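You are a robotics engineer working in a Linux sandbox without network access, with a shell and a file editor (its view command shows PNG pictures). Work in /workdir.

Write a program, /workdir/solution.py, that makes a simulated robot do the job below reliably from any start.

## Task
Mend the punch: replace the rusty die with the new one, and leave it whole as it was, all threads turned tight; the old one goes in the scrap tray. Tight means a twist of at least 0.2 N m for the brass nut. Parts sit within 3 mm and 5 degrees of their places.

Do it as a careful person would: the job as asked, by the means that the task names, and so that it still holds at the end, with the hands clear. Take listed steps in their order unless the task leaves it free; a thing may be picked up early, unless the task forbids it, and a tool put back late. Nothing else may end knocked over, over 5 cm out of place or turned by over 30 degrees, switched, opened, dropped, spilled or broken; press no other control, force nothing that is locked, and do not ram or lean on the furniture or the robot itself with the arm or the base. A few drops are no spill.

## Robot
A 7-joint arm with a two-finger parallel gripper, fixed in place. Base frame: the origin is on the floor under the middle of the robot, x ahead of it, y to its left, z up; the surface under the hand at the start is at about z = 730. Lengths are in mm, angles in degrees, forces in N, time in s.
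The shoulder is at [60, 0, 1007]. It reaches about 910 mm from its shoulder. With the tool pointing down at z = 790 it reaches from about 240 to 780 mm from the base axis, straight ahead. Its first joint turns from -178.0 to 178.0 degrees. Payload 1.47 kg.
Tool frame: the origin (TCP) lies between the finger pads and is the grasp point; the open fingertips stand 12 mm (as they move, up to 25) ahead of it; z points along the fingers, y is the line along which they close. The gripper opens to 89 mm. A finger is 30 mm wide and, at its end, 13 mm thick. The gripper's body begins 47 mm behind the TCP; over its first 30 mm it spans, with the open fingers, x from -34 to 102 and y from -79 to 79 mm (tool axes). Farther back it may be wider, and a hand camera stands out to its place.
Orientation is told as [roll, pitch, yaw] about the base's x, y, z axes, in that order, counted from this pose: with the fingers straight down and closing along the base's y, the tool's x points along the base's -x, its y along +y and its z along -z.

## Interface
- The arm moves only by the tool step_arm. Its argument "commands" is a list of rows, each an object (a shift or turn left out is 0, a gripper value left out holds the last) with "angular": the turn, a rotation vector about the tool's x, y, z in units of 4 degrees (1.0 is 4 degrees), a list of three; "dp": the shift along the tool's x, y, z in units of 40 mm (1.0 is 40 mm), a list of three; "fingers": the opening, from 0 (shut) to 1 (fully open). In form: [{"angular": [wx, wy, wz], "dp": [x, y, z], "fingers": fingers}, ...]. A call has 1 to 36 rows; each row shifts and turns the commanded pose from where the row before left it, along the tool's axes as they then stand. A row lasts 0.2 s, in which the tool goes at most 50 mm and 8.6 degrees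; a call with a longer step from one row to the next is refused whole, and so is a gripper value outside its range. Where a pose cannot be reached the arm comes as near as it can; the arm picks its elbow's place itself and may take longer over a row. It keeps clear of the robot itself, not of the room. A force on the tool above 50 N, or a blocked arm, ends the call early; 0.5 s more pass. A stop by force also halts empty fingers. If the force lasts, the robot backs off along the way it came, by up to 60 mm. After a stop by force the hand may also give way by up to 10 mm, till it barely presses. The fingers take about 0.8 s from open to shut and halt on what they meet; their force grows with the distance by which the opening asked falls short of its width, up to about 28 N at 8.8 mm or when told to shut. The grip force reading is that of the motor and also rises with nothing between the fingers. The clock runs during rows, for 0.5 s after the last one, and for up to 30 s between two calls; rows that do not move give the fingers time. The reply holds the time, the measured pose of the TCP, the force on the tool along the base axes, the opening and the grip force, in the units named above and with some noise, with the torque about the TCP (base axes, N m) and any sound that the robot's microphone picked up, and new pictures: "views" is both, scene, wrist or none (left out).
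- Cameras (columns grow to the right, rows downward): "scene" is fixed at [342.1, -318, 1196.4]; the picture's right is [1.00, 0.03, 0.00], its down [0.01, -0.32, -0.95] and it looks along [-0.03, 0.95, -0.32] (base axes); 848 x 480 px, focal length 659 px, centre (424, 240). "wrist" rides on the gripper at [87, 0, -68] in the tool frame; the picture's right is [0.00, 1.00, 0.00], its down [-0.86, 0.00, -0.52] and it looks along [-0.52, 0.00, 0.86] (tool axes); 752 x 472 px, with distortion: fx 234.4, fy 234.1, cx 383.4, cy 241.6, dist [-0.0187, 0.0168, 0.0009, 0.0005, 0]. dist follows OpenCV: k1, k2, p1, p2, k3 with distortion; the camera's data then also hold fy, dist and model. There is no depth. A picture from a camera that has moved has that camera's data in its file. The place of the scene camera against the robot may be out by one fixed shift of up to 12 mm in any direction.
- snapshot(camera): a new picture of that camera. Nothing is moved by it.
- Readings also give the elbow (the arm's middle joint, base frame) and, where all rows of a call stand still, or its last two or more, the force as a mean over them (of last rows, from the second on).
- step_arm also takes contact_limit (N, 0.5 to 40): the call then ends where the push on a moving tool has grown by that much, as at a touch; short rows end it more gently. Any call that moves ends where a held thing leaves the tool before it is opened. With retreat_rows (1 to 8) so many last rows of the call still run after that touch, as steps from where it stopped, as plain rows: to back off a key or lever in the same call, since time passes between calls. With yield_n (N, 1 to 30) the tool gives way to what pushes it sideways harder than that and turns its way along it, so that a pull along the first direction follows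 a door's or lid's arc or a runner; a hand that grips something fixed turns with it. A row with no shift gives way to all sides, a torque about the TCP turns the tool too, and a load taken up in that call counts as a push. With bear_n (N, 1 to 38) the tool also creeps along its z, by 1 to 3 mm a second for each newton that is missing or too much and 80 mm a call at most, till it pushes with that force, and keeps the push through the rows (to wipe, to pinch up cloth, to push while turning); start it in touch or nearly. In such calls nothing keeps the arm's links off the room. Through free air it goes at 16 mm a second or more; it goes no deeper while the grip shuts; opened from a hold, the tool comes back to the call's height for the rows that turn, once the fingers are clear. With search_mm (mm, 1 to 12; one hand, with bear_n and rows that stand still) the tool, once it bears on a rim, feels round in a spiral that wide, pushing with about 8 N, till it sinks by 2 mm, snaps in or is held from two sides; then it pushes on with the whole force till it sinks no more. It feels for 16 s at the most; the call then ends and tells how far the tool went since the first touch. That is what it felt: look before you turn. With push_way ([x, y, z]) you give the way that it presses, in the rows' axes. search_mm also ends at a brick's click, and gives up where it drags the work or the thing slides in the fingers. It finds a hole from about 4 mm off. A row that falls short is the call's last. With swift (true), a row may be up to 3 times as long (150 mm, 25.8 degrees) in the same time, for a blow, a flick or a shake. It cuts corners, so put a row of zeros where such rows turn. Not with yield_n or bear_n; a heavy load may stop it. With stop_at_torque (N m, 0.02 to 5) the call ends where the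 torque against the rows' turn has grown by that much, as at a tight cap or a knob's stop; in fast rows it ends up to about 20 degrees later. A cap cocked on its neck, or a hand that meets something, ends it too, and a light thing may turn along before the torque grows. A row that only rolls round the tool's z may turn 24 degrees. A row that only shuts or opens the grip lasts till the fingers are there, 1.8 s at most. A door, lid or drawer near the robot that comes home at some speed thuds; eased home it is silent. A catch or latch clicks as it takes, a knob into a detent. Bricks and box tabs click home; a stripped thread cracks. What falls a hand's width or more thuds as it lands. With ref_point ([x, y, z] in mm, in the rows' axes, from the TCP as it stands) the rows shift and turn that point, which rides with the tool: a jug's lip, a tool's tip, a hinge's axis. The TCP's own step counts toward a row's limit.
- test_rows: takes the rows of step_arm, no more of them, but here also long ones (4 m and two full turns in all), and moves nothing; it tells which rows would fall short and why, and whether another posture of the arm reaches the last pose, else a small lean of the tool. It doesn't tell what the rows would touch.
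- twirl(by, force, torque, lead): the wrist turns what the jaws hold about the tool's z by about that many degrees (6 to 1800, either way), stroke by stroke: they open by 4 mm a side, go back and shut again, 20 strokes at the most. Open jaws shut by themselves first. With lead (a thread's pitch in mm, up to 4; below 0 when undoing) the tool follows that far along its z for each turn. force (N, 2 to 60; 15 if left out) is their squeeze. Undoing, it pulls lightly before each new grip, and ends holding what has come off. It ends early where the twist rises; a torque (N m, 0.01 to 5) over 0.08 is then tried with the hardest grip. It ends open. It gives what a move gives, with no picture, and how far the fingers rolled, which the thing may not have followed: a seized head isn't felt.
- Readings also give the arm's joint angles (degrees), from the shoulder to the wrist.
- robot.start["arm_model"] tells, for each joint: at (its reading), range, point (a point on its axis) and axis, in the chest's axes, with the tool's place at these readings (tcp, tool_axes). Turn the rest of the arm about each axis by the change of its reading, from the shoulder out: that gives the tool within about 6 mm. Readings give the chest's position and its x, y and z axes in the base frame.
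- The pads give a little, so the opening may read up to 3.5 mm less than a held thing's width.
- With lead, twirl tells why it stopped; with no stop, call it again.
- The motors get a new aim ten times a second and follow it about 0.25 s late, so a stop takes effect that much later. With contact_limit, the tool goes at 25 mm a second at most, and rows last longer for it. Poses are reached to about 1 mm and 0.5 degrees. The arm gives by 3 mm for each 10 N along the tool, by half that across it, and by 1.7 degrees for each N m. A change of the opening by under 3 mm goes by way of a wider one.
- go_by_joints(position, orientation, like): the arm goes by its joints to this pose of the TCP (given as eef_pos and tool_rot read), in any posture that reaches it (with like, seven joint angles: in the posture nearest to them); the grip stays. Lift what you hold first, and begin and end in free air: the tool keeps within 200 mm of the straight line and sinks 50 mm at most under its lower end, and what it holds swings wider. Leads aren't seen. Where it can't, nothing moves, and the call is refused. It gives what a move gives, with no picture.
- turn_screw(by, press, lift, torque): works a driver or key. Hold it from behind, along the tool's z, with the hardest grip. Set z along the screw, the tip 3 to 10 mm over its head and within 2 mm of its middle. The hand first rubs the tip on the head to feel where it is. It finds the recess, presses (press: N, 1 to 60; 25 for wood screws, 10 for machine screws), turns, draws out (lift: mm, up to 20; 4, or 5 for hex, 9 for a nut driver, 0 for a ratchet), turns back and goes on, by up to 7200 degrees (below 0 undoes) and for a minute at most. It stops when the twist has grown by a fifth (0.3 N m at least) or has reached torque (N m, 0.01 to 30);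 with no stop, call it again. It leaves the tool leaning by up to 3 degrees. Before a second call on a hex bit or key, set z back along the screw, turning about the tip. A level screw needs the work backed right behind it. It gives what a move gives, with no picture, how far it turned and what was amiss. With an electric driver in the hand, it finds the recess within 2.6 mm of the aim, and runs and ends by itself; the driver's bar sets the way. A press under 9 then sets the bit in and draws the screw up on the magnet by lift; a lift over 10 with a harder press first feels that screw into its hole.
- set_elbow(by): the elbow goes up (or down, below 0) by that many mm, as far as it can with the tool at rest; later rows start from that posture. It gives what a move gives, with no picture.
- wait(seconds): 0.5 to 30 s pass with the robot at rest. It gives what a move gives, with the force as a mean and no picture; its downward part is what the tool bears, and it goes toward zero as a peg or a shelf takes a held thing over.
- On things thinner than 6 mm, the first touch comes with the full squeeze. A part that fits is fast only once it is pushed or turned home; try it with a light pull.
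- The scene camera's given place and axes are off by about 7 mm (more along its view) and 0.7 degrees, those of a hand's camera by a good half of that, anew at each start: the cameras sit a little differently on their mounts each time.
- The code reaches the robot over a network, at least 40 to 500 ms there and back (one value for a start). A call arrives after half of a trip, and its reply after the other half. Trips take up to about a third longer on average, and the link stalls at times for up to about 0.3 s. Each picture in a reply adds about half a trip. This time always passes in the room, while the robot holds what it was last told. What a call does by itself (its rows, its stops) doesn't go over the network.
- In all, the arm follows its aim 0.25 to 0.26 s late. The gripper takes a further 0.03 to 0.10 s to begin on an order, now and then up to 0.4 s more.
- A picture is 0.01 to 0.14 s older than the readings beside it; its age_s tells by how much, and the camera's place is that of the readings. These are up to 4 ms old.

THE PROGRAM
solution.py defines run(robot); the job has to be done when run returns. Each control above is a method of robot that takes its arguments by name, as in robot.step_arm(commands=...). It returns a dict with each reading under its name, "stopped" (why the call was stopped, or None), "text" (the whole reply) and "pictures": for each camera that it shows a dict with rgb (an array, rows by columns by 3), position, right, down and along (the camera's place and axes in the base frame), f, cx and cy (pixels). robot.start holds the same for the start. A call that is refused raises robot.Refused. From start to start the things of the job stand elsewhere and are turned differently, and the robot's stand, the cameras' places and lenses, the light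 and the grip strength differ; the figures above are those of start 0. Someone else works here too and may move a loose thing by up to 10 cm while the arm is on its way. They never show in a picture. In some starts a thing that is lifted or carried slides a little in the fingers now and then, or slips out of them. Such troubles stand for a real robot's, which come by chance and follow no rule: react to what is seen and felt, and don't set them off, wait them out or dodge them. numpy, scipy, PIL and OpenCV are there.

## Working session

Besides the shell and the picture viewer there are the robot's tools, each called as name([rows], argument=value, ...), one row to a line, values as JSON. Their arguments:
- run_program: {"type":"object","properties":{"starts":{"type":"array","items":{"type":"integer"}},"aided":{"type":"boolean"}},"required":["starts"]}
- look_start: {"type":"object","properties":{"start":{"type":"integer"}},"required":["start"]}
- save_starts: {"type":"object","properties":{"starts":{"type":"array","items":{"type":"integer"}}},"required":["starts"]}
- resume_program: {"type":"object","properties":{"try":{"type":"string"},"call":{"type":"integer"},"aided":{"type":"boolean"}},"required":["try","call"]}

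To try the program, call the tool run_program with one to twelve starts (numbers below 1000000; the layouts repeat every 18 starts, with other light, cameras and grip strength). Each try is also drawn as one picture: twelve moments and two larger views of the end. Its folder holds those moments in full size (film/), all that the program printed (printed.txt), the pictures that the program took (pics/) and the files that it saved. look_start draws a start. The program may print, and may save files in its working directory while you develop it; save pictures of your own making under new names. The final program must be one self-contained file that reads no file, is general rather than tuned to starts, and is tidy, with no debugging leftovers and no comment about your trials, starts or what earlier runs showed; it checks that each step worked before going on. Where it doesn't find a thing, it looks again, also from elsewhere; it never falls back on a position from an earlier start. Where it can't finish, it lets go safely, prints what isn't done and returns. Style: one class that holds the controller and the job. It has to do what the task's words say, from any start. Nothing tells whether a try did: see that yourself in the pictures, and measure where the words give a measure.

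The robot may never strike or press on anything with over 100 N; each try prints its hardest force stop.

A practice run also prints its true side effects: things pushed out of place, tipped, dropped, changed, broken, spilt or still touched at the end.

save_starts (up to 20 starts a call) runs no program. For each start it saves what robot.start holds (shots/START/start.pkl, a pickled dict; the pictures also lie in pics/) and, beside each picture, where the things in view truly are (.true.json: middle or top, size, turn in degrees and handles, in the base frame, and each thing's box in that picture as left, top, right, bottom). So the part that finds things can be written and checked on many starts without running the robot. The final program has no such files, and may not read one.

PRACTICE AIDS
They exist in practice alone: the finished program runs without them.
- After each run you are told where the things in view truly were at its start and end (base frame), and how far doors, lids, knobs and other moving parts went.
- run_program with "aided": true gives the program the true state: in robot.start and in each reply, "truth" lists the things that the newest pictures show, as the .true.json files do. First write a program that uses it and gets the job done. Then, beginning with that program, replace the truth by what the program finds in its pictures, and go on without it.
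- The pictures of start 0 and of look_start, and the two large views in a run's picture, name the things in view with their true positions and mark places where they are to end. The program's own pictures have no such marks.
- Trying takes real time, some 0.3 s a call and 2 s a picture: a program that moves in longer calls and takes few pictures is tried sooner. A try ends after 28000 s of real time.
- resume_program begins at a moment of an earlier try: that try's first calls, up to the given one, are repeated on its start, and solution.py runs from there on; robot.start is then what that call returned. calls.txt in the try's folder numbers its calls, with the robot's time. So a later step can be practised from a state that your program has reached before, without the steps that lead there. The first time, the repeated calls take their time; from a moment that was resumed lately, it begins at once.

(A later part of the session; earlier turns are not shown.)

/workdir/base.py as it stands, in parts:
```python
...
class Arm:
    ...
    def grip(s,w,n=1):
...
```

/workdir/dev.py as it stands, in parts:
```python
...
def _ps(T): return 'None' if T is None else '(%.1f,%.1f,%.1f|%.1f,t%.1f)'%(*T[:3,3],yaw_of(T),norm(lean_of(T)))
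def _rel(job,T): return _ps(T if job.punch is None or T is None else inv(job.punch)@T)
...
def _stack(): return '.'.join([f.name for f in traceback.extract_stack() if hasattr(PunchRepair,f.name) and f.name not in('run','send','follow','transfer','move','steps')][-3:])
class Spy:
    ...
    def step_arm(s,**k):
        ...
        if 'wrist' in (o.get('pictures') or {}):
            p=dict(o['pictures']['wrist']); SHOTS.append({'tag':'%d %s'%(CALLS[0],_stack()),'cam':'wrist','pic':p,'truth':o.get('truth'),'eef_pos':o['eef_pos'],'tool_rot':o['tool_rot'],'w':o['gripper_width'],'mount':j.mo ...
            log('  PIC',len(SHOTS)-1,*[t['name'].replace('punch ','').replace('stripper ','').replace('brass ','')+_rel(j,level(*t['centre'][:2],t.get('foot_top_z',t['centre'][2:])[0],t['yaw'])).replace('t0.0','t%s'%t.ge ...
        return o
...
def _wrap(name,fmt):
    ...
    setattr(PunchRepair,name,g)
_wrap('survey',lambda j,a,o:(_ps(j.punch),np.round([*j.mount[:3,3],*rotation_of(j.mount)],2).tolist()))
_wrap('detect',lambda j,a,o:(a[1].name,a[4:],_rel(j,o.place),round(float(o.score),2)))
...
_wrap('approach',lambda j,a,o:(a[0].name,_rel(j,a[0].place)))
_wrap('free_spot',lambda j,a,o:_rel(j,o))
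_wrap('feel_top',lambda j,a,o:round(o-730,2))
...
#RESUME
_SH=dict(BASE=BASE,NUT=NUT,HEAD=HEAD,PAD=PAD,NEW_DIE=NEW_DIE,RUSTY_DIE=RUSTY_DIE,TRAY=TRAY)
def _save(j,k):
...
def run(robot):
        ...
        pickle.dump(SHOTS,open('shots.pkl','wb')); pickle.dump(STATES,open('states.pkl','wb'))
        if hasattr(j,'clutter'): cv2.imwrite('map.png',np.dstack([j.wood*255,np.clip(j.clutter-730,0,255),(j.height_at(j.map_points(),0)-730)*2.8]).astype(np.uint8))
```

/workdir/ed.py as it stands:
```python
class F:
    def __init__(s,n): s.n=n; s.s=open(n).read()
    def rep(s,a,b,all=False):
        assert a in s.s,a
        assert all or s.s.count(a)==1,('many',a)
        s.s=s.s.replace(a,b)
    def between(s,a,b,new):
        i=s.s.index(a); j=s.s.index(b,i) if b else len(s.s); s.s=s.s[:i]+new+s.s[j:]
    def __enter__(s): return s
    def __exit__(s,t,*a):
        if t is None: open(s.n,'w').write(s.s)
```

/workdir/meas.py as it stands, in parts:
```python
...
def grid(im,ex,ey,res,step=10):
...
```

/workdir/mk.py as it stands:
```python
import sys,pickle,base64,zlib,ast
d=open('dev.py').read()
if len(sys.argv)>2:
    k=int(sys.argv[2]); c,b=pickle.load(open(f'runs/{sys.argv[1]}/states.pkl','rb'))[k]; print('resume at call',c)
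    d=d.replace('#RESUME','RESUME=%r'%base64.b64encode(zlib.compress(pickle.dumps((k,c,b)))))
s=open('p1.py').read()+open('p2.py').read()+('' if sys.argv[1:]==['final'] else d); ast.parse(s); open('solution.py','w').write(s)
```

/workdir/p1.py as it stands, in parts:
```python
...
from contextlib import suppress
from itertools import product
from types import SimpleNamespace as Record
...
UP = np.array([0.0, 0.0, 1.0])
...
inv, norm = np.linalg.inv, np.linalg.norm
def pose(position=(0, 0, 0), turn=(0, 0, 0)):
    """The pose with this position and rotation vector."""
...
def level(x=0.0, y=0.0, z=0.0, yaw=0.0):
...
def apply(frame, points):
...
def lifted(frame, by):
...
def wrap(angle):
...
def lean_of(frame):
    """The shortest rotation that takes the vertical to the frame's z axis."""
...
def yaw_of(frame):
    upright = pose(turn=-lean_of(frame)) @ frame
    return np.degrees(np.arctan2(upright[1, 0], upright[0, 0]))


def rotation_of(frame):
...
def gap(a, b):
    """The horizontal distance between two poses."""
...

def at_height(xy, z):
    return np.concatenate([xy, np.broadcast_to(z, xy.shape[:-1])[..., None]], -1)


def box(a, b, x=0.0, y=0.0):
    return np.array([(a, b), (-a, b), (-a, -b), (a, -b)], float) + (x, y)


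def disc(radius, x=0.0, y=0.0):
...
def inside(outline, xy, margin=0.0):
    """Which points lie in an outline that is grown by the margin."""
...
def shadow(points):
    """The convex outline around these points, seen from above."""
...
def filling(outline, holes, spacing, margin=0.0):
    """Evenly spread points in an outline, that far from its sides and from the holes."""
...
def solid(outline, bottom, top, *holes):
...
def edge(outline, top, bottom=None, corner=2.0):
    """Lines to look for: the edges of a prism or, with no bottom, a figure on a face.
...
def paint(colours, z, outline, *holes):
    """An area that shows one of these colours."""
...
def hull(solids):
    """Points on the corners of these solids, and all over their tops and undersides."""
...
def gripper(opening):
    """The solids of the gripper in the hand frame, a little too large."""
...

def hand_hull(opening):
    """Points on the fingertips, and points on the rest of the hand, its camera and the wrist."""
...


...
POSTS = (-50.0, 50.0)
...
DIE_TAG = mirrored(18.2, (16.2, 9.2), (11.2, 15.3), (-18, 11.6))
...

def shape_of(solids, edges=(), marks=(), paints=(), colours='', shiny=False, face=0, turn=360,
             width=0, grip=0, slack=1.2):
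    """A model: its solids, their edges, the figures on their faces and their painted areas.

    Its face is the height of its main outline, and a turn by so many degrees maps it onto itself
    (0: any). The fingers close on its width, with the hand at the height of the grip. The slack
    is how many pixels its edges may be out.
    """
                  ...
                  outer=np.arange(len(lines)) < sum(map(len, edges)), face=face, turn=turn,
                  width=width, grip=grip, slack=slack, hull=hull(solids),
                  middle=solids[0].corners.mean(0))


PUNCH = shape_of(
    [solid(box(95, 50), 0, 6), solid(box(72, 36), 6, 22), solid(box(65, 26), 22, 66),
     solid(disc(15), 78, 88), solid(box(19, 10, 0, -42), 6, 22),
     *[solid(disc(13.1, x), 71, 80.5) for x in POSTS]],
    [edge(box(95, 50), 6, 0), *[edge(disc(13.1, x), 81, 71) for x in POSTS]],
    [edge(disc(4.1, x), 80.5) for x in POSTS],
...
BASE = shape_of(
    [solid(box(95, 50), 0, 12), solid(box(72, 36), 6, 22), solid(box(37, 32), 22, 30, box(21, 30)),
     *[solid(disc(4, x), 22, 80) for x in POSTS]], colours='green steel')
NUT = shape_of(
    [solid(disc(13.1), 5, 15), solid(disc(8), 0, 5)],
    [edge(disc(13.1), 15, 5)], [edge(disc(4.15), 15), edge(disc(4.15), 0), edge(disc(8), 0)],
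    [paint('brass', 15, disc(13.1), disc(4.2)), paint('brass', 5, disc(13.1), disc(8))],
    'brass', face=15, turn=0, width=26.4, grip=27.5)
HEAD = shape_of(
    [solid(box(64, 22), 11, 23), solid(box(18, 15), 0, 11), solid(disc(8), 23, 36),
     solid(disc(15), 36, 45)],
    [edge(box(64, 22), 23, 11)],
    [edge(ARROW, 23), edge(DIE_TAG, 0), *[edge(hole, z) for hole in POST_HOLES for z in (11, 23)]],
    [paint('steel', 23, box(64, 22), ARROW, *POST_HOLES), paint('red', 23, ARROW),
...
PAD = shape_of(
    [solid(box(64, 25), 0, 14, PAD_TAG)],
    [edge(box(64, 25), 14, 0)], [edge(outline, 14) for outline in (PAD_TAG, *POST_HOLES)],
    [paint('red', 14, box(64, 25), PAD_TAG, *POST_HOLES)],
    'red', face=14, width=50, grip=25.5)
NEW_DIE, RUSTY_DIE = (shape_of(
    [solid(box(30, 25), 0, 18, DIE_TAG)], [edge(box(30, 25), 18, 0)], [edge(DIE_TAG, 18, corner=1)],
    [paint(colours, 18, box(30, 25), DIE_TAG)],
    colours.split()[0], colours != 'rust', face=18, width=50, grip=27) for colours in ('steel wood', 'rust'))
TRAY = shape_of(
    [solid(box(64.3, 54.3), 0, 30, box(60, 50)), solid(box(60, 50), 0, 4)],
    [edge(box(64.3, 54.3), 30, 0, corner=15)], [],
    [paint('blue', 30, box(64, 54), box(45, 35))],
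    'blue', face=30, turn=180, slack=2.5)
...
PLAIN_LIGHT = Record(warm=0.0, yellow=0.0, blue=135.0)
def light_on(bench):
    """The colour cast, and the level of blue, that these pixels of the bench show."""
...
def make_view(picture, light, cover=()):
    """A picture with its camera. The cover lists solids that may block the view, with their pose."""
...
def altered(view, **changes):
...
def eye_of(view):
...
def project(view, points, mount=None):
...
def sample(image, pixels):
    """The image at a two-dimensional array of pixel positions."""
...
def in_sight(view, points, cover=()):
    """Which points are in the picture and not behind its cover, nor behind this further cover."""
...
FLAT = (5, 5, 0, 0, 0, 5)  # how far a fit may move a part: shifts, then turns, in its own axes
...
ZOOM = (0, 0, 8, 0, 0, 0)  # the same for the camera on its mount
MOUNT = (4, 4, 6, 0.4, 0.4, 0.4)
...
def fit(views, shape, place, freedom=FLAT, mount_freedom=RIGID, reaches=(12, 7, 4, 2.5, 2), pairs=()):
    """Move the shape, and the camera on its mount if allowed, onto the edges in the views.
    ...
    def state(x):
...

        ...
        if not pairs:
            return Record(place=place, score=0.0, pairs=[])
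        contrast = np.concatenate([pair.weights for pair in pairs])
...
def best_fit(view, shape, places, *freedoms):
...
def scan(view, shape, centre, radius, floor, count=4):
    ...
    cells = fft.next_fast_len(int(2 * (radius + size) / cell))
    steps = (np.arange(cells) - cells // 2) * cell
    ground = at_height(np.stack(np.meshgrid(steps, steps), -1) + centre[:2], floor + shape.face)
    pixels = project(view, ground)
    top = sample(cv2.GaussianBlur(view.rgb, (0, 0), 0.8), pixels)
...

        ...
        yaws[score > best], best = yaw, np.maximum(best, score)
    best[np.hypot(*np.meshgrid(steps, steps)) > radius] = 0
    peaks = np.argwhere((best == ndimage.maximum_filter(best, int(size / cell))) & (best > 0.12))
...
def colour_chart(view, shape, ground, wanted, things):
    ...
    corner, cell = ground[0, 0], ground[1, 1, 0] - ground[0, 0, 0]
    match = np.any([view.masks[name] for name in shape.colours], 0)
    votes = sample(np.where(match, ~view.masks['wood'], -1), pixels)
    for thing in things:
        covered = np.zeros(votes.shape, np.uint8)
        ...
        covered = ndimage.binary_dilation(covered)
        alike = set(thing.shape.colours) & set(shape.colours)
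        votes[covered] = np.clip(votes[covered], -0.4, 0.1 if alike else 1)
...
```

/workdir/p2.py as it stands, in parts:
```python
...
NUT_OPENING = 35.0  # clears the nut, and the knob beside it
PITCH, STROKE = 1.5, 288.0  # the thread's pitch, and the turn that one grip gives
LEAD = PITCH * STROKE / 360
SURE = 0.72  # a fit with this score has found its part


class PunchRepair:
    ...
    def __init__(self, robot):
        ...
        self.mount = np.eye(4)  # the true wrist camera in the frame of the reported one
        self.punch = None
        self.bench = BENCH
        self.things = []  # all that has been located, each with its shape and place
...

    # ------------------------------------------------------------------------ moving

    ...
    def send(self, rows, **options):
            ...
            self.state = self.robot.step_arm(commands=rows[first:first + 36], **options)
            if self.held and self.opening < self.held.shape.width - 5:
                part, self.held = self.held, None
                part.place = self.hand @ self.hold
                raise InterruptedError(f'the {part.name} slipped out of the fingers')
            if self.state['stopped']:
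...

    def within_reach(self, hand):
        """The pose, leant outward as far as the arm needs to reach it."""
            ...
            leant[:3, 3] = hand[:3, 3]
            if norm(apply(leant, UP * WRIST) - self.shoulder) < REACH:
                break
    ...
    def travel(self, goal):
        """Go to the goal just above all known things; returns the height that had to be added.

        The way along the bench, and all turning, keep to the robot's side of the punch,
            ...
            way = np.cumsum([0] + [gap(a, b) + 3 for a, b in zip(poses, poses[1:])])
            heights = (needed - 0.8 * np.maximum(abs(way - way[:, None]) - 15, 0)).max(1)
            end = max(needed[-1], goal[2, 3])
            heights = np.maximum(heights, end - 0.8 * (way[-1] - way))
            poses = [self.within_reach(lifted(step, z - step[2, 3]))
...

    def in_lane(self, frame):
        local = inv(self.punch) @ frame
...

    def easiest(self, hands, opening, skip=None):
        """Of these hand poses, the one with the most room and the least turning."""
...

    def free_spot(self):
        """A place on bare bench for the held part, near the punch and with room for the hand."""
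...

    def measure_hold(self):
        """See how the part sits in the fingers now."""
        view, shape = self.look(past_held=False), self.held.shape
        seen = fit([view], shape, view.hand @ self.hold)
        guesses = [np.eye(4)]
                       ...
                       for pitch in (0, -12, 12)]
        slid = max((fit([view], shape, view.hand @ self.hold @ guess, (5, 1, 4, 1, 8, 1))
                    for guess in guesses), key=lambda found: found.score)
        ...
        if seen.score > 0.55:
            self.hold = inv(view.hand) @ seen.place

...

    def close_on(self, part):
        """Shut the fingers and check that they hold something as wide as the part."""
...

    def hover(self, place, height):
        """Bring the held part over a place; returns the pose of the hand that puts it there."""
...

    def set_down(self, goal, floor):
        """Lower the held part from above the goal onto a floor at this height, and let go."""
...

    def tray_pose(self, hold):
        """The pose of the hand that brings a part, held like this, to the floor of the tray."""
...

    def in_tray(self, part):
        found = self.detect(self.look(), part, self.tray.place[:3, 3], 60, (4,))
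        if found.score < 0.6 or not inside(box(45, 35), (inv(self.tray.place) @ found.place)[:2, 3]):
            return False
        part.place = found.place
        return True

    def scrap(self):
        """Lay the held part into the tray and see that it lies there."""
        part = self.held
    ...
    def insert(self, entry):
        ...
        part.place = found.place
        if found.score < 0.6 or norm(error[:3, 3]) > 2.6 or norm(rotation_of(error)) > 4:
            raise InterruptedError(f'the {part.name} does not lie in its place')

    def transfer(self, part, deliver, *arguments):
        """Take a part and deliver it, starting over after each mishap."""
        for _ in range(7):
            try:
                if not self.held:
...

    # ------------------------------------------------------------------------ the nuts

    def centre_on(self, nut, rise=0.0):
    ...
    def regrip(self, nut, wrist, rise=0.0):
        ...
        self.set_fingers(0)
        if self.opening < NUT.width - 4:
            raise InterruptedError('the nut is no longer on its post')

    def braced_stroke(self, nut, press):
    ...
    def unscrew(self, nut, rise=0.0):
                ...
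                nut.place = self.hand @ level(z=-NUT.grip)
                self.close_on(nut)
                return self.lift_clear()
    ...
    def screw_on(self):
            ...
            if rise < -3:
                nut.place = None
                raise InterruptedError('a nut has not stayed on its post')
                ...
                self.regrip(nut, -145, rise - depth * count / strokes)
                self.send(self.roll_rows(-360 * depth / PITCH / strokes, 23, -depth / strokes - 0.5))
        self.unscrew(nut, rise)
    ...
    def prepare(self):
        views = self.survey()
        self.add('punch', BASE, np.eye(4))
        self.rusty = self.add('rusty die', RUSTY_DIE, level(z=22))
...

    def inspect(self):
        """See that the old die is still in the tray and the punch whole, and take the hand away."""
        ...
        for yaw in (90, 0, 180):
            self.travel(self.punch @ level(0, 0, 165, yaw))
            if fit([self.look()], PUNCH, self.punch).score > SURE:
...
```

```bash
cd /workdir && python - <<'EOF'
from ed import F
with F('p1.py') as f:
    f.rep('''     *[solid(disc(4, x), 22, 80) for x in POSTS]], colours='green steel')
''','''     *[solid(disc(4, x), 22, 80) for x in POSTS]], colours='green steel')
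CHUTE = shape_of([solid(box(19, 10, 0, -42), 6, 22)], colours='brass')
''')
    f.rep("solid(disc(15), 78, 88), solid(box(19, 10, 0, -42), 6, 22),\n     *[solid(disc(13.1, x), 71, 80.5) for x in POSTS]],","solid(disc(15), 78, 88), *CHUTE.solids, *[solid(disc(13.1, x), 71, 80.5) for x in POSTS]],")
    i=f.s.index('CHUTE = '); j=f.s.index('\n',i)+1; line=f.s[i:j]; f.s=f.s[:i]+f.s[j:]; f.rep('PUNCH = shape_of(',line+'PUNCH = shape_of(')
    f.rep('''def at_height(''','''def upright(frame):
    return level(*frame[:3, 3], yaw_of(frame))


def at_height(''')
    f.rep('''    upright = pose(turn=-lean_of(frame)) @ frame
    return np.degrees(np.arctan2(upright[1, 0], upright[0, 0]))''','''    x, y = (pose(turn=-lean_of(frame)) @ frame)[:2, 0]
    return np.degrees(np.arctan2(y, x))''')
    f.rep('''turn=360,
             width=0, grip=0, slack=1.2):''','''turn=360,
             reversible=False, width=0, grip=0, slack=1.2):''')
    f.rep('''(0: any). The fingers close on its width, with the hand at the height of the grip. The slack
    is how many pixels its edges may be out.''','''(0: any); a reversible part is the same upside down. The fingers close on its width, with the
    hand at the height of the grip. The slack is how many pixels its edges may be out.''')
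    f.rep("                  width=width, grip=grip,","                  reversible=reversible, width=width, grip=grip,")
    f.rep("'red', face=14, width","'red', face=14, reversible=True, width")
    f.between("NEW_DIE, RUSTY_DIE =","TRAY = ",'''NEW_DIE, RUSTY_DIE = (shape_of(
    [solid(box(30, 25), 0, 18, DIE_TAG)],
    [edge(box(30, 25), 18, 0)], [edge(DIE_TAG, 18, corner=1)],
    [paint(colours, 18, box(30, 25), DIE_TAG)],
    colours, shiny, face=18, reversible=True, width=50, grip=27)
    for colours, shiny in (('steel wood', True), ('rust', False)))
''')
    f.rep('''    match = np.any([view.masks[name] for name in shape.colours], 0)
    votes = sample(np.where(match, ~view.masks['wood'], -1), pixels)
''','''    votes = sample(np.where(view.masks[shape.colours[0]], ~view.masks['wood'], -1), pixels)
''')
    f.rep("alike = set(thing.shape.colours) & set(shape.colours)","alike = shape.colours[0] in thing.shape.colours")
    f.s=f.s.rstrip('\n')+'\n\n\n'

with F('p2.py') as f:
    f.rep('''SURE = 0.72  # a fit with this score has found its part
''','''PITCHES = (-25.0, 68.0)  # how far the hand can tip its camera down and up, close to the bench
SURE = 0.72  # a fit with this score has found its part
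''')
    f.rep("PITCH, STROKE = 1.5, 288.0","THREAD, STROKE = 1.5, 288.0"); f.rep("LEAD = PITCH * STROKE","LEAD = THREAD * STROKE"); f.rep("depth / PITCH / strokes","depth / THREAD / strokes")
    f.between("        self.punch = None\n","    # ------------------------------------------------------------------------ moving",'''        self.light = PLAIN_LIGHT
        self.punch = None
        self.site = None  # the punch's frame, turned so that the robot stands on its -y side
        self.things = []  # all that has been located, each with its shape and place
        self.rusty = self.die = self.pad = self.head = self.tray = self.nuts = None
        self.wood = np.zeros((MAP_CELLS, MAP_CELLS), bool)  # where bare bench has been seen
        self.clutter = np.zeros((MAP_CELLS, MAP_CELLS))  # how tall the unknown things may be
        self.held = self.hold = None  # the part in the fingers, and its pose in the hand
        self.span = 0.0  # the opening at which the fingers met it

''')
    f.rep("self.bench","BENCH",True)
    f.rep('''self.opening < self.held.shape.width - 5:
                part, self.held = self.held, None
                part.place = self.hand @ self.hold
''','''self.opening < self.span - 4.5:
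                part, self.held = self.held, None
                part.place, part.astray = self.hand @ self.hold, True
''')
    f.rep('''    def within_reach(self, hand):''','''    def stretch(self, hand):
        """The distance from the shoulder to the wrist of a hand in this pose."""
        return norm(apply(hand, UP * WRIST) - self.shoulder)

    def within_reach(self, hand):''')
    f.rep("if norm(apply(leant, UP * WRIST) - self.shoulder) < REACH:","if self.stretch(leant) < REACH:")
    f.rep('''Go to the goal just above all known things; returns the height that had to be added.
''','''Go to the goal, or as near above it as is safe, passing just over all known things.
''')
    f.rep("heights = (needed - 0.8 * np.maximum(abs(way - way[:, None]) - 15, 0)).max(1)","heights = (needed - 1.2 * np.maximum(abs(way - way[:, None]) - 12, 0)).max(1)")
    f.rep("end - 0.8 * (way[-1] - way))","end - 1.2 * (way[-1] - way))")
    f.between("    def in_lane(","    def easiest(",'''    def swing(self, goal):
        """Travel between poses that may lean far: the hand is upright while it is on its way."""
        for step in (upright(self.hand), upright(goal), goal):
            self.travel(step)

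    def in_lane(self, frame, limit=0.0):
        local = inv(self.site) @ frame
        local[1, 3] = min(local[1, 3], limit)
        return self.site @ local

    # ------------------------------------------------------------------------ the bench

    def map_points(self):
        return apply(self.site, grid((0, 0), MAP_CELL, MAP_CELLS, 0))

    def read_map(self, chart, points):
        cells = apply(inv(self.site), points)[..., :2] / MAP_CELL + MAP_CELLS // 2
        cells = np.clip(cells.round().astype(int), 0, MAP_CELLS - 1)
        return chart[cells[..., 1], cells[..., 0]]

    def map_bench(self, views):
        """Note where the bench is bare, and take what hides it behind the punch for tall."""
        points = self.map_points()
        for view in views:
            eye = eye_of(view)
            bare = sample(view.masks['wood'], project(view, points)) > 0.9
            steep = norm((points - eye)[..., :2], axis=-1) < 2 * (eye[2] - BENCH)
            self.wood |= ndimage.binary_opening(bare & steep & in_sight(view, points), iterations=2)
        behind = apply(inv(self.site), points)[..., 1] > 55
        strange = behind & ~self.wood & (self.height_at(points, 25) == BENCH)
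        depth = ndimage.distance_transform_edt(strange)
        self.clutter = BENCH + 8 * MAP_CELL * np.maximum(depth - 2, 0)

    def known(self, skip=None):
        """The things that lie where they are believed to."""
        return [thing for thing in self.things
                if not (thing.astray or thing is self.held or thing is skip)]

    def height_at(self, points, margin, skip=None):
        """The height of the known things at these places, their outlines grown by the margin."""
        heights = np.full(points.shape[:-1], BENCH)
        for thing in self.known(skip):
            for body in thing.shape.solids:
                corners = apply(thing.place, body.corners)
                covered = inside(shadow(corners), points[..., :2], margin)
                for hole in body.holes:
                    covered &= ~inside(hole, apply(inv(thing.place), points)[..., :2], -margin)
                heights[covered] = np.maximum(heights[covered], corners[:, 2].max())
        return heights

    def load_points(self):
        """Points on the hand and on what it holds, in the hand frame."""
        points = list(hand_hull(round(self.opening)))
        if self.held:
            points.append(apply(self.hold, self.held.shape.hull))
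        return np.vstack(points)

    def safe_height(self, hand):
        """The lowest height at which a hand in this pose may pass."""
        points = apply(hand, self.load_points())
        floor = np.maximum(self.height_at(points, 16) + 11, BENCH + 36)
        return hand[2, 3] + (floor - points[:, 2]).max()

    def crowding(self, hand, opening, skip=None):
        """By how many mm a hand in this pose comes too near to the things around it."""
        total = 0.0
        for points, margin, room in zip(hand_hull(round(opening)), (1.5, 8), (0.5, 2)):
            points = apply(hand, points)
            heights = np.maximum(self.height_at(points, margin, skip),
                                 self.read_map(self.clutter, points))
            total += np.clip(heights + room - points[:, 2], 0, 40).max()
        return total

''')
    f.between("    def free_spot(","    def measure_hold(",'''    def free_spot(self, hands, room):
        """Where to put the held part: a pose of the hand, one of these shifted along the bench.

        The part comes to lie on bare bench, if possible near by and with this much room around it.
        """
        bare = self.wood & (self.height_at(self.map_points(), 0) == BENCH)
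        clearance = ndimage.distance_transform_edt(bare) * MAP_CELL
        opening, spots = round(self.opening + 14), []
        load = np.vstack([apply(self.hold, self.held.shape.hull), hand_hull(opening)[0]])
        places = apply(self.site, grid((0, 0), 10, 77, 0)[28:-28].reshape(-1, 3))
        for hand in hands:
            points = load @ hand[:3, :3].T
            margins = self.read_map(clearance, places[:, None] + points).min(1)
            for place, margin in zip(places[margins >= 12], margins[margins >= 12]):
                spot = hand.copy()
                spot[:3, 3] = place - UP * points[:, 2].min()
                distance = norm(place[:2] - self.shoulder[:2])
                leaning = norm(lean_of(hand)) > 20
                if 280 < distance < REACH - 20 and not (leaning and self.strained(spot)):
                    cost = (gap(spot, self.hand) + gap(spot, self.in_lane(spot))
                            + 8 * max(room - margin, 0) + max(distance - 600, 0))
                    spots.append((cost, spot))
        for _, spot in sorted(spots, key=lambda entry: entry[0])[:1500]:
            if self.crowding(lifted(spot, 1), opening) < 0.5:
                return spot
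        raise RuntimeError(f'no free place for the {self.held.name}')

    def strained(self, hand):
        """Whether the arm would be too straight or too folded to lean the hand like this."""
        return not 360 < self.stretch(hand) < REACH - 20 or abs(self.spin_to(hand)[1]) > 150

    # ------------------------------------------------------------------------ looking

    def look(self, past_held=True):
        self.send([{}], views='wrist')
        cover = [(gripper(self.opening), self.hand)]
        if self.held and past_held:
            corners = apply(self.hold, self.held.shape.hull)
            block = solid(box(*np.abs(corners[:, :2]).max(0) + 3), corners[:, 2].min(), 0)
            cover.append(([block], self.hand))
        view = make_view(self.state['pictures']['wrist'], self.light, cover)
        return altered(view, mount=self.mount)

    def first_views(self):
        """The pictures from the start, and then views from all around the robot."""
        pictures = self.robot.start['pictures']
        yield make_view(pictures['wrist'], PLAIN_LIGHT, [(gripper(self.opening), self.hand)])
        yield make_view(pictures['scene'], PLAIN_LIGHT)
        for bearing in (60, 20, 100, -20):
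            self.move(lifted(self.hand, max(BENCH + 330 - self.hand[2, 3], 0)))
            self.move(level(*self.shoulder[:2], BENCH + 330, bearing) @ level(380))
            yield self.look()

    @staticmethod
    def spot_punch(view, centre, radius):
        return best_fit(view, PUNCH, scan(view, PUNCH, centre, radius, BENCH), FLAT, ZOOM)

    def note_punch(self, place):
        self.punch = place
        self.site = place @ level(yaw=180 * (apply(inv(place), self.shoulder)[1] > 0))

    def survey(self):
        """Look at the punch from all round, to fix its place and the camera's; returns the views."""
        self.move(self.within_reach(self.site @ level(0, 0, 230, 90)), 40)
        view = self.look()
        ring = apply(self.site, at_height(filling(box(170, 120), [box(100, 55)], 4), 0))
        self.light = light_on(sample(view.rgb, project(view, ring[in_sight(view, ring)][None]))[0])
        views, pairs = [], []
        for station in ((0, 0, 230, 90), (-70, 0, 165, 0), (90, 0, 165, 0), (0, -30, 145, -90),
                        (70, 0, 165, 180), (-90, 0, 165, 180)):
            self.move(self.within_reach(self.site @ level(*station)), 40)
            views.append(self.look())
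            found = self.spot_punch(views[-1], self.punch[:3, 3], 45)
            if found.score > SURE:
                turn = level(yaw=180 * round(wrap(yaw_of(found.place) - yaw_of(self.punch)) / 180))
                if not pairs:
                    self.note_punch(found.place @ turn)
                pairs += [altered(pair, points=apply(turn, pair.points)) for pair in found.pairs]
            elif len(views) > 1 and not pairs:
                return []
        found = fit(views, PUNCH, self.punch, FLAT, MOUNT, (100, 10, 3, 2, 2), pairs)
        views = [altered(view, mount=found.mount) for view in views]
        found = max((fit(views, PUNCH, found.place @ level(yaw=turn), reaches=(2,))
                     for turn in (0, 180)), key=lambda match: match.score)
        if found.score < SURE:
            return []
        self.note_punch(found.place)
        self.mount = found.mount
        return views

    def find_punch(self):
        for view in self.first_views():
            found = self.spot_punch(view, self.shoulder, 750)
            if found.score > 0.6:
                self.note_punch(found.place)
                views = self.survey()
                if views:
                    return views
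        raise RuntimeError('the punch is not to be seen')

    def add(self, name, shape, home=np.eye(4), astray=False):
        """Make a thing known. Its home is its place in the punch; astray, its place is unsure."""
        home = self.punch @ home
        self.things.append(Record(name=name, shape=shape, home=home, place=home, astray=astray,
                                  seated=None))
        return self.things[-1]

    def detect(self, view, part, centre, radius, floor=BENCH):
        """The best match for the part, standing upright, that is not another known thing."""
        others = [thing.place for thing in self.known(part) if thing.shape is part.shape]
        best = Record(place=None, score=0.0)
        for guess in scan(view, part.shape, centre, radius, floor):
            found = resting_fit(view, part.shape, [guess])
            if found.score <= best.score or any(gap(found.place, other) < 20 for other in others):
                continue
            among_things = self.height_at(found.place[:3, 3][None], 25, part)[0] > BENCH
            if among_things or bench_around(view, part.shape, found.place) > 0.45:
                best = found
        return best

    def detect_fallen(self, views, part, centre):
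        """The best match for the part in these views, however it lies."""
        ground, things = grid(centre, 2, 460, BENCH), self.known(part)
        bench = ndimage.binary_fill_holes(ndimage.binary_closing(self.wood, iterations=3))
        wanted = self.read_map(ndimage.binary_dilation(bench, iterations=4), ground)
        charts = [colour_chart(view, part.shape, ground, wanted, things) for view in views]
        fixed = [(thing.shape.solids, thing.place) for thing in things
                 if norm(thing.place - thing.home) < 3 and thing is not self.tray]
        views = [altered(view, cover=view.cover + fixed) for view in views]
        best = Record(place=None, score=0.0)
        for blob in colour_blobs(charts, centre, 330):
            found = fit_any_way(views, part.shape, likely_poses(charts, part.shape, blob), BENCH)
            twin = any(thing.shape is part.shape and norm(thing.place[:3, 3] - found.place[:3, 3]) < 10
                       for thing in things if found.score)
            if found.score > best.score and not twin:
                best = found
            if best.score > SURE:
                break
        return best

    def look_around(self, part, place):
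        """Look for a thing from four sides of a place."""
        centre, views = self.in_lane(place, -20)[:3, 3], []
        for yaw in sorted((90, 0, -90, 180), key=lambda yaw: self.spin_to(self.site @ level(yaw=yaw))[1]):
            self.travel(level(*centre[:2], BENCH + 175, yaw_of(self.site) + yaw))
            views.append(self.look())
        if part is self.tray:
            return max((self.detect(view, part, centre, 330) for view in views),
                       key=lambda match: match.score)
        return self.detect_fallen(views, part, centre)

    def search(self, part):
        """Look for a thing around its last known place, and then all along the bench."""
        for place in (part.place, *[self.site @ level(x) for x in (-220, 220, 0)]):
            found = self.look_around(part, place)
            if found.score > 0.45 and gap(self.in_lane(found.place), self.hand) > 100:
                found = self.look_around(part, found.place)
            if found.score > 0.6:
                part.place, part.astray = found.place, False
                return
        raise RuntimeError(f'the {part.name} is not to be seen')

    def approach(self, part, hand_for, height):
        """Hover over a thing that has just been seen from there; returns the hand's pose at it."""
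        for _ in range(8):
            if part.astray:
                self.retrieve(part)
            self.travel(lifted(hand_for(), height))
            view = self.look()
            found = resting_fit(view, part.shape, [part.place])
            if found.score < SURE:
                found = self.detect(view, part, part.place[:3, 3], 150)
            if found.score < SURE:
                part.astray = True
                continue
            part.place = found.place
            goal = hand_for()
            if gap(goal, self.hand) < 8 and abs(self.spin_to(goal)[0]) < 15:
                return goal
        raise RuntimeError(f'the {part.name} cannot be located')

''')
    f.rep("seen = fit([view], shape, view.hand @ self.hold)","seen = fit([view], shape, self.hand @ self.hold)")
    f.rep("shape, view.hand @ self.hold @ guess","shape, self.hand @ self.hold @ guess"); f.rep("inv(view.hand) @ seen.place","inv(self.hand) @ seen.place")
    f.between("    def close_on(","    def hover(",'''    def close_on(self, part, width):
        """Shut the fingers and check that they hold something of this width."""
        self.set_fingers(0)
        if not -3.5 < self.opening - width < 2:
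            part.astray = True
            raise InterruptedError(f'the fingers missed the {part.name}')
        self.held, self.hold, self.span = part, inv(self.hand) @ part.place, self.opening
        if not part.shape.turn:
            self.hold = self.hold @ level(yaw=-yaw_of(self.hold))

    def pick(self, part):
        self.set_fingers(89)
        goal = self.approach(part, lambda: self.grasp_pose(part), 40)
        self.set_fingers(part.shape.width + 14)
        self.settle(goal @ level(z=part.shape.face - part.shape.grip + 30))
        if self.lower(goal, 5) > 7:
            part.astray = True
            raise InterruptedError(f'the fingers met something above the {part.name}')
        if self.state['stopped']:
            self.rise(1.5)
        self.close_on(part, part.shape.width)
        self.lift_clear()

    def lift_clear(self):
        """Draw the held part straight up, off the posts or out of the nest."""
        points = apply(self.hand @ self.hold, self.held.shape.hull)
        top = self.hand[2, 3] + max((self.height_at(points, 7) + 6 - points[:, 2]).max(), 12)
        for _ in range(4):
            if self.hand[2, 3] > top - 2 or self.rise(top - self.hand[2, 3]):
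                return
        raise RuntimeError(f'the {self.held.name} is stuck')

''')
    f.between("    def set_down(","    def tray_pose(",'''    def set_down(self, goal, floor=BENCH):
        """Lower the held part from above the goal onto a floor at this height, and let go."""
        goal = self.within_reach(goal)
        goal = lifted(goal, floor - apply(goal, self.load_points())[:, 2].min())
        self.move(lifted(goal, self.hand[2, 3] - goal[2, 3]))
        if self.lower(lifted(goal, -5), 3) > 12:
            self.wood &= norm((self.map_points() - goal[:3, 3])[..., :2], axis=-1) > 30
            self.rise(15)
            raise InterruptedError(f'something is in the way of the {self.held.name}')
        self.let_go(self.opening + 12)
        self.move(self.within_reach(self.hand @ level(z=36)), 5, contact_limit=14)

    def park(self):
        """Stand the held part on a free place of the bench."""
        part = self.held
        turn = wrap(yaw_of(self.hand @ self.hold) - yaw_of(self.site))
        yaw = yaw_of(self.site) + (180 * round(turn / 180) if part.shape.turn else turn)
        spot = self.free_spot([level(yaw=yaw) @ inv(self.hold)], 36) @ self.hold
        self.set_down(self.hover(spot, 20))
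        part.place = level(*part.place[:2, 3], BENCH, yaw_of(part.place))

''')
    f.between("    def in_tray(","    def scrap(",'''    def in_tray(self, part):
        found = self.detect(self.look(), part, self.tray.place[:3, 3], 60, BENCH + 4)
        if found.score > 0.6 and inside(box(45, 35), (inv(self.tray.place) @ found.place)[:2, 3]):
            part.place = found.place
        else:
            part.astray = True
        return not part.astray

''')
    f.rep('''norm(rotation_of(error)) > 4:
''','''norm(rotation_of(error)) > 4:
            part.astray = True
''')
    f.rep("for _ in range(7):\n            try:","for _ in range(10):\n            try:")
    f.rep('''    # ------------------------------------------------------------------------ the nuts
''','''    # ------------------------------------------------------------------------ fallen parts

    def retrieve(self, part):
        """Find a thing that has gone astray, and see that it stands upright and free."""
        for _ in range(6):
            self.search(part)
            x, y, z = part.place[:3, 3]
            if part.shape.reversible and part.place[2, 2] < 0:
                part.place = part.place @ pose(2 * part.shape.middle, (180, 0, 0))
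                x, y, z = part.place[:3, 3]
            if part is self.tray:
                return
            if norm(lean_of(part.place)) < 7 and z < BENCH + 3:
                part.place = level(x, y, BENCH, yaw_of(part.place))
                if self.crowding(self.grasp_pose(part), part.shape.width + 14, part) < 1:
                    return
            self.turn_up(part)
        raise RuntimeError(f'the {part.name} cannot be stood upright')

    @staticmethod
    def best_pitch(shape, hold):
        """The pitch of the hand that does most to right a part held like this, and its cost.

        What cannot be stood upright at once is stood on its end, to be gripped anew.
        """
        ends = np.cross((0, 1, 0), hold[:3, 2]) if not shape.turn else hold[:3, 0]
        aims = [(hold[:3, 2], 0, 1), (ends, 30, 4), (-ends, 30, 4)]
        aims += [(-hold[:3, 2], 0, 1)] * shape.reversible
        choices = [(200.0, 0.0)]
        for (x, y, z), extra, weight in aims:
            if np.hypot(x, z) > 0.9:
                needed = np.degrees(np.arctan2(-x, z))
                pitch = np.clip(needed, *PITCHES)
                choices.append((extra + weight * abs(needed - pitch), pitch))
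        return min(choices)

    def grips(self, part):
        """Ways to take a part however it lies, the best first: the hand's pose and the width."""
        shape, result = part.shape, []
        height = shape.hull[:, 2].max()
        across = np.cross(UP, part.place[:3, 2]) @ part.place[:3, :3]
        yaws = [90] if shape.turn else np.degrees(np.arctan2(*across[1::-1])) + np.arange(0, 180, 20)
        axes = [(level(yaw=yaw)[:3, 0], shape.middle, shape.width) for yaw in yaws]
        axes.append((UP, UP * height / 2, height))
        shifts = (0, -22, 22) if shape.turn else (0,)
        for (axis, middle, width), side in product(axes, (1, -1)):
            closing = side * part.place[:3, :3] @ axis
            if abs(closing[2]) > 0.72:
                continue
            frame = (level(yaw=np.degrees(np.arctan2(-closing[0], closing[1])))
                     @ pose(turn=(np.degrees(np.arcsin(closing[2])), 0, 0)))
            for pitch in np.linspace(*PITCHES, 12):
                hand = frame @ pose(turn=(0, pitch, 0))
                cost, final = self.best_pitch(shape, inv(hand) @ part.place)
                cost += abs(pitch) / 6 + abs(final) / 10 + 20 * abs(closing[2])
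                for shift, x, depth in product(shifts, (0, -4, 4, -8, 8), (12, 16, 19, 21, 23, 25)):
                    hand[:3, 3] = apply(part.place, middle + (shift, 0, 0)) + hand[:3, :3] @ (x, 0, depth)
                    result.append((cost + abs(shift) + 1.5 * abs(x) + (depth - 12) ** 2 / 6,
                                   hand.copy(), width))
        return [grip[1:] for grip in sorted(result, key=lambda grip: grip[0])]

    def best_grip(self, part):
        """The best grip for which there is room, or else the least crowded one."""
        crowded = []
        for hand, width in self.grips(part):
            if apply(hand, hand_hull(round(width + 12))[0])[:, 2].min() < BENCH + 0.5:
                continue
            if apply(inv(hand) @ part.place, part.shape.hull)[:, 2].max() > 43:
                continue
            if self.stretch(hand) > REACH or norm(lean_of(hand)) > 30 and self.strained(hand):
                continue
            crowding = sum(self.crowding(hand @ level(z=back), width + 12, part) for back in (0, 25))
            if crowding == 0:
                return hand, width
            crowded.append((crowding, hand, width))
        if not crowded:
            raise RuntimeError(f'the {part.name} lies out of reach')
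        return min(crowded, key=lambda grip: grip[0])[1:]

    def turn_up(self, part):
        """Take a part as it lies, and put it on a free place, turned toward upright."""
        hand, width = self.best_grip(part)
        self.set_fingers(width + 12)
        self.swing(hand @ level(z=50))
        self.move(hand @ level(z=50), 8, contact_limit=8)
        self.settle(hand @ level(z=50))
        self.move(hand, 4, contact_limit=5)
        self.close_on(part, width)
        self.lift_clear()
        pitch = self.best_pitch(part.shape, self.hold)[1]
        spot = self.free_spot([level(yaw=yaw) @ pose(turn=(0, pitch, 0))
                               for yaw in yaw_of(self.site) + np.arange(0, 360, 30)], 60)
        self.swing(lifted(spot, 20))
        self.set_down(spot)
        self.travel(upright(self.hand))
        self.set_fingers(89)

    # ------------------------------------------------------------------------ the nuts
''')
    f.rep('''        if self.opening < NUT.width - 4:
''','''        if self.opening < NUT.width - 4:
            nut.astray = True
''')
    f.rep("self.close_on(nut)","self.close_on(nut, NUT.width)")
    f.rep("nut.place = None","nut.astray = True")
    f.between("        views = self.survey()\n        self.add('punch'","    def inspect(",'''        views = self.find_punch()
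        self.add('punch', BASE)
        self.add('chute', CHUTE)
        self.rusty = self.add('rusty die', RUSTY_DIE, level(z=22))
        self.pad = self.add('pad', PAD, level(z=40))
        self.head = self.add('head', HEAD, level(z=43))
        self.nuts = [self.add('nut', NUT, level(x, 0, 66)) for x in POSTS]
        self.die = self.add('new die', NEW_DIE, level(z=22), astray=True)
        self.tray = self.add('scrap tray', TRAY, astray=True)
        for part, view in product((self.die, self.tray), views):
            if part.astray:
                found = self.detect(view, part, self.punch[:3, 3], 420)
                if found.score > 0.82:
                    part.place, part.astray = found.place, False
        self.map_bench(views)
        for part in (self.die, self.tray):
            if part.astray:
                self.search(part)
                self.map_bench(views)

''')
    f.rep("self.travel(self.punch @ level(0, 0, 165, yaw))","self.travel(self.site @ level(0, 0, 165, yaw))")
with F('p1.py') as f:
    f.rep('''def box(a, b''','''def grid(centre, cell, cells, z):
    """A square of points around the centre; x grows along its rows."""
    steps = (np.arange(cells) - cells // 2) * cell
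    return at_height(np.stack(np.meshgrid(steps, steps), -1) + centre[:2], z)


def box(a, b''')
    f.rep('''    steps = (np.arange(cells) - cells // 2) * cell
    ground = at_height(np.stack(np.meshgrid(steps, steps), -1) + centre[:2], floor + shape.face)
''','''    ground = grid(centre, cell, cells, floor + shape.face)
''')
    f.rep("best[np.hypot(*np.meshgrid(steps, steps)) > radius] = 0","best[norm((ground - centre)[..., :2], axis=-1) > radius] = 0")
    f.rep("def hand_hull(","@lru_cache\ndef hand_hull(")
    f.rep("from itertools","from functools import lru_cache\nfrom itertools")
    f.rep("return Record(place=place, score=0.0, pairs=[])","return Record(place=place, mount=first_mount, score=0.0, pairs=[])")
with F('dev.py') as f:
    f.rep("'punch':j.punch,","'punch':j.punch,'light':j.light,")
    f.rep("_wrap('free_spot',","_wrap('look_around',lambda j,a,o:(a[0].name,_rel(j,o.place),round(float(o.score),2)))\n_wrap('best_grip',lambda j,a,o:(a[0].name,_rel(j,o[0]),o[1],'hold',_ps(inv(o[0])@a[0].place),np.round(j.best_pitch(a[0].shape,inv(o[0])@a[0].place),1).tolist(),'crowd %.1f'%j.crowding(o[0],o[1]+12,a[0])))\n_wrap('free_spot',")
    f.rep("(_ps(j.punch),np.round(","(len(o),j.light,_ps(j.punch),np.round(")
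    f.rep("_SH=dict(BASE=BASE,","_SH=dict(BASE=BASE,CHUTE=CHUTE,")
    f.rep("if hasattr(j,'clutter'): cv2.imwrite('map.png',np.dstack([j.wood*255,np.clip(j.clutter-730,0,255),(j.height_at(j.map_points(),0)-730)*2.8]).astype(np.uint8))","if j.things: cv2.imwrite('map.png',np.dstack([j.wood*255,np.clip(j.clutter-730,0,255),np.clip((j.height_at(j.map_points(),0)-730)*2.8,0,255)]).astype(np.uint8)[::-1])")
    f.rep("t['centre'][:2])-o['eef_pos'][:2])<30])","t['centre'][:2])-o['eef_pos'][:2])<(100 if 'around' in _stack() else 30)])")
EOF
python mk.py && python -c "
import solution as S,numpy as np
print([len(x) for x in S.hand_hull(40)],[len(s.hull) for s in (S.NUT,S.HEAD,S.PAD)])"
cat > t15.py <<'EOF'
import glob,pickle,json
from tv import *
for f in sorted(glob.glob('shots/*/start.pkl'),key=lambda f:int(f.split('/')[1]))[int(sys.argv[1])::2]:
    s=pickle.load(open(f,'rb')); d=f[:-9]
    T=[t for c in('scene','wrist') for t in (lambda j:j if isinstance(j,list) else j.get('things',[]))(json.load(open(d+f'pics/000_{c}.true.json'))) if t['name']=='punch head']
    H=pose(s['eef_pos']); H[:3,:3]=Rotation.from_euler('xyz',s['tool_rot'],degrees=True).as_matrix()
    sh=np.add(s['chest position'],s['arm_model']['point'][1]); o=[]
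    for v in (make_view(s['pictures']['wrist'],PLAIN_LIGHT,[(gripper(89),H)]),make_view(s['pictures']['scene'],PLAIN_LIGHT)):
        r=best_fit(v,PUNCH,scan(v,PUNCH,sh,750,730.),FLAT,ZOOM)
        o.append('%.2f'%r.score+('' if r.place is None or not T else ' d%.0f y%.0f'%(norm(r.place[:2,3]-T[0]['centre'][:2]),wrap(yaw_of(r.place)-T[0]['yaw']))))
    print(d[6:-1],o,flush=True)
EOF
export OMP_NUM_THREADS=1 OPENBLAS_NUM_THREADS=1; (python t15.py 0 > o1.txt 2>&1 &) ; timeout 560 python t15.py 1 > o2.txt; sleep 15; paste o1.txt o2.txt
```

```text
[80, 1360] [250, 510, 218]
0 ['0.93 d2 y-0', '0.92 d7 y0']	1 ['0.92 d2 y0', '0.90 d36 y1']
2 ['0.95 d5 y-0', '0.92 d5 y180']	3 ['0.93 d7 y0', '0.92 d14 y0']
4 ['0.91 d5 y0', '0.87 d16 y-0']	5 ['0.91 d4 y-0', '0.00 d23 y179']
6 ['0.96 d2 y-1', '0.93 d18 y180']	7 ['0.84 d9 y-0', '0.62 d21 y-0']
8 ['0.94 d3 y-0', '0.05 d26 y1']	9 ['0.92 d6 y0', '0.83 d14 y0']
10 ['0.88 d6 y0', '0.00 d8 y179']	11 ['0.90 d8 y0', '0.76 d11 y0']
12 ['0.92 d0 y-0', '0.24 d7 y1']	13 ['0.67 d8 y0', '0.52 d21 y-1']
14 ['0.49 d6 y-0', '0.81 d28 y0']	15 ['0.93 d4 y0', '0.00 d14 y-180']
16 ['0.90 d4 y0', '0.56 d15 y-1']	17 ['0.92 d6 y0', '0.91 d25 y1']
1000 ['0.85 d7 y0', '0.92 d6 y-0']	1001 ['0.93 d2 y-1', '0.61 d17 y1']
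1002 ['0.90 d8 y0', '0.41 d26 y1']	1003 ['0.92 d5 y0', '0.93 d12 y0']
1004 ['0.96 d3 y0', '0.42 d12 y0']	1005 ['0.89 d6 y0', '0.37 d16 y-0']
1006 ['0.92 d1 y-0', '0.24 d25 y-0']	1007 ['0.94 d4 y-0', '0.65 d42 y1']
1008 ['0.64 d6 y-0', '0.00 d34 y179']	1009 ['0.00', '0.92 d4 y-0']
1010 ['0.96 d3 y0', '0.91 d32 y1']	1011 ['0.92 d6 y-0', '0.95 d16 y1']
1012 ['0.93 d4 y-0', '0.90 d16 y0']	1013 ['0.92 d1 y-0', '0.24 d19 y-1']
1014 ['0.88 d3 y-0', '0.00 d21 y-179']	1015 ['0.00 d303 y-162', '0.87 d21 y-0']
1016 ['0.82 d6 y-1', '0.92 d18 y-180']	1017 ['0.59 d2 y0', '0.89 d38 y-0']
1018 ['0.90 d2 y-179', '0.34 d36 y-0']	1019 ['0.89 d4 y0', '0.33 d36 y1']
1020 ['0.95 d3 y-0', '0.38 d32 y0']	1021 ['0.91 d3 y-0', '0.92 d14 y-1']
1022 ['0.93 d2 y-0', '0.94 d8 y-0']	1023 ['0.87 d3 y0', '0.00 d18 y-179']
1024 ['0.89 d1 y0', '0.84 d23 y1']	1025 ['0.93 d2 y-0', '0.93 d13 y-1']
1026 ['0.88 d2 y-0', '0.83 d17 y0']	1027 ['0.93 d3 y-0', '0.82 d17 y0']
1028 ['0.85 d5 y0', '0.93 d10 y-0']	1029 ['0.91 d5 y-0', '0.92 d25 y-180']
1030 ['0.90 d6 y0', '0.00 d19 y180']	1031 ['0.23 d4 y0', '0.93 d13 y0']
1032 ['0.85 d3 y0', '0.94 d12 y1']	1033 ['0.95 d3 y0', '0.93 d11 y-0']
1034 ['0.90 d3 y0', '0.00 d7 y-180']	1035 ['0.90 d3 y1', '0.90 d14 y-1']
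1036 ['0.92 d5 y-0', '0.89 d20 y180']	1037 ['0.91 d10 y-0', '0.00 d47 y-180']
1038 ['0.92 d1 y0', '0.00 d26 y-180']	1039 ['0.65 d1 y-0', '0.00 d47 y180']
1040 ['0.93 d4 y0', '0.94 d7 y-0']	1041 ['0.91 d8 y-0', '0.08 d12 y-0']
1042 ['0.55 d5 y0', '0.42 d43 y0']	1043 ['0.98 d4 y-180', '0.94 d23 y0']
1044 ['0.90 d8 y0', '0.43 d40 y1']	1045 ['0.49 d8 y0', '0.93 d11 y-0']
1046 ['0.89 d5 y-0', '0.86 d19 y0']	1047 ['0.91 d3 y-0', '0.90 d9 y-1']
1048 ['0.93 d5 y0', '0.29 d26 y-1']	1049 ['0.94 d3 y0', '0.56 d7 y1']
1050 ['0.92 d3 y-0', '0.93 d11 y-0']	1051 ['0.91 d8 y0', '0.00 d12 y-180']
1052 ['0.88 d5 y-0', '0.00 d20 y180']	1053 ['0.93 d2 y-0', '0.88 d53 y0']
1054 ['0.91 d6 y-0', '0.26 d26 y180']	1055 ['0.93 d6 y0', '0.91 d13 y0']
1056 ['0.90 d1 y0', '0.75 d42 y1']	1057 ['0.89 d5 y0', '0.81 d45 y1']
1058 ['0.49 d2 y0', '0.84 d3 y0']	1059 ['0.91 d4 y0', '0.01 d35 y1']
```

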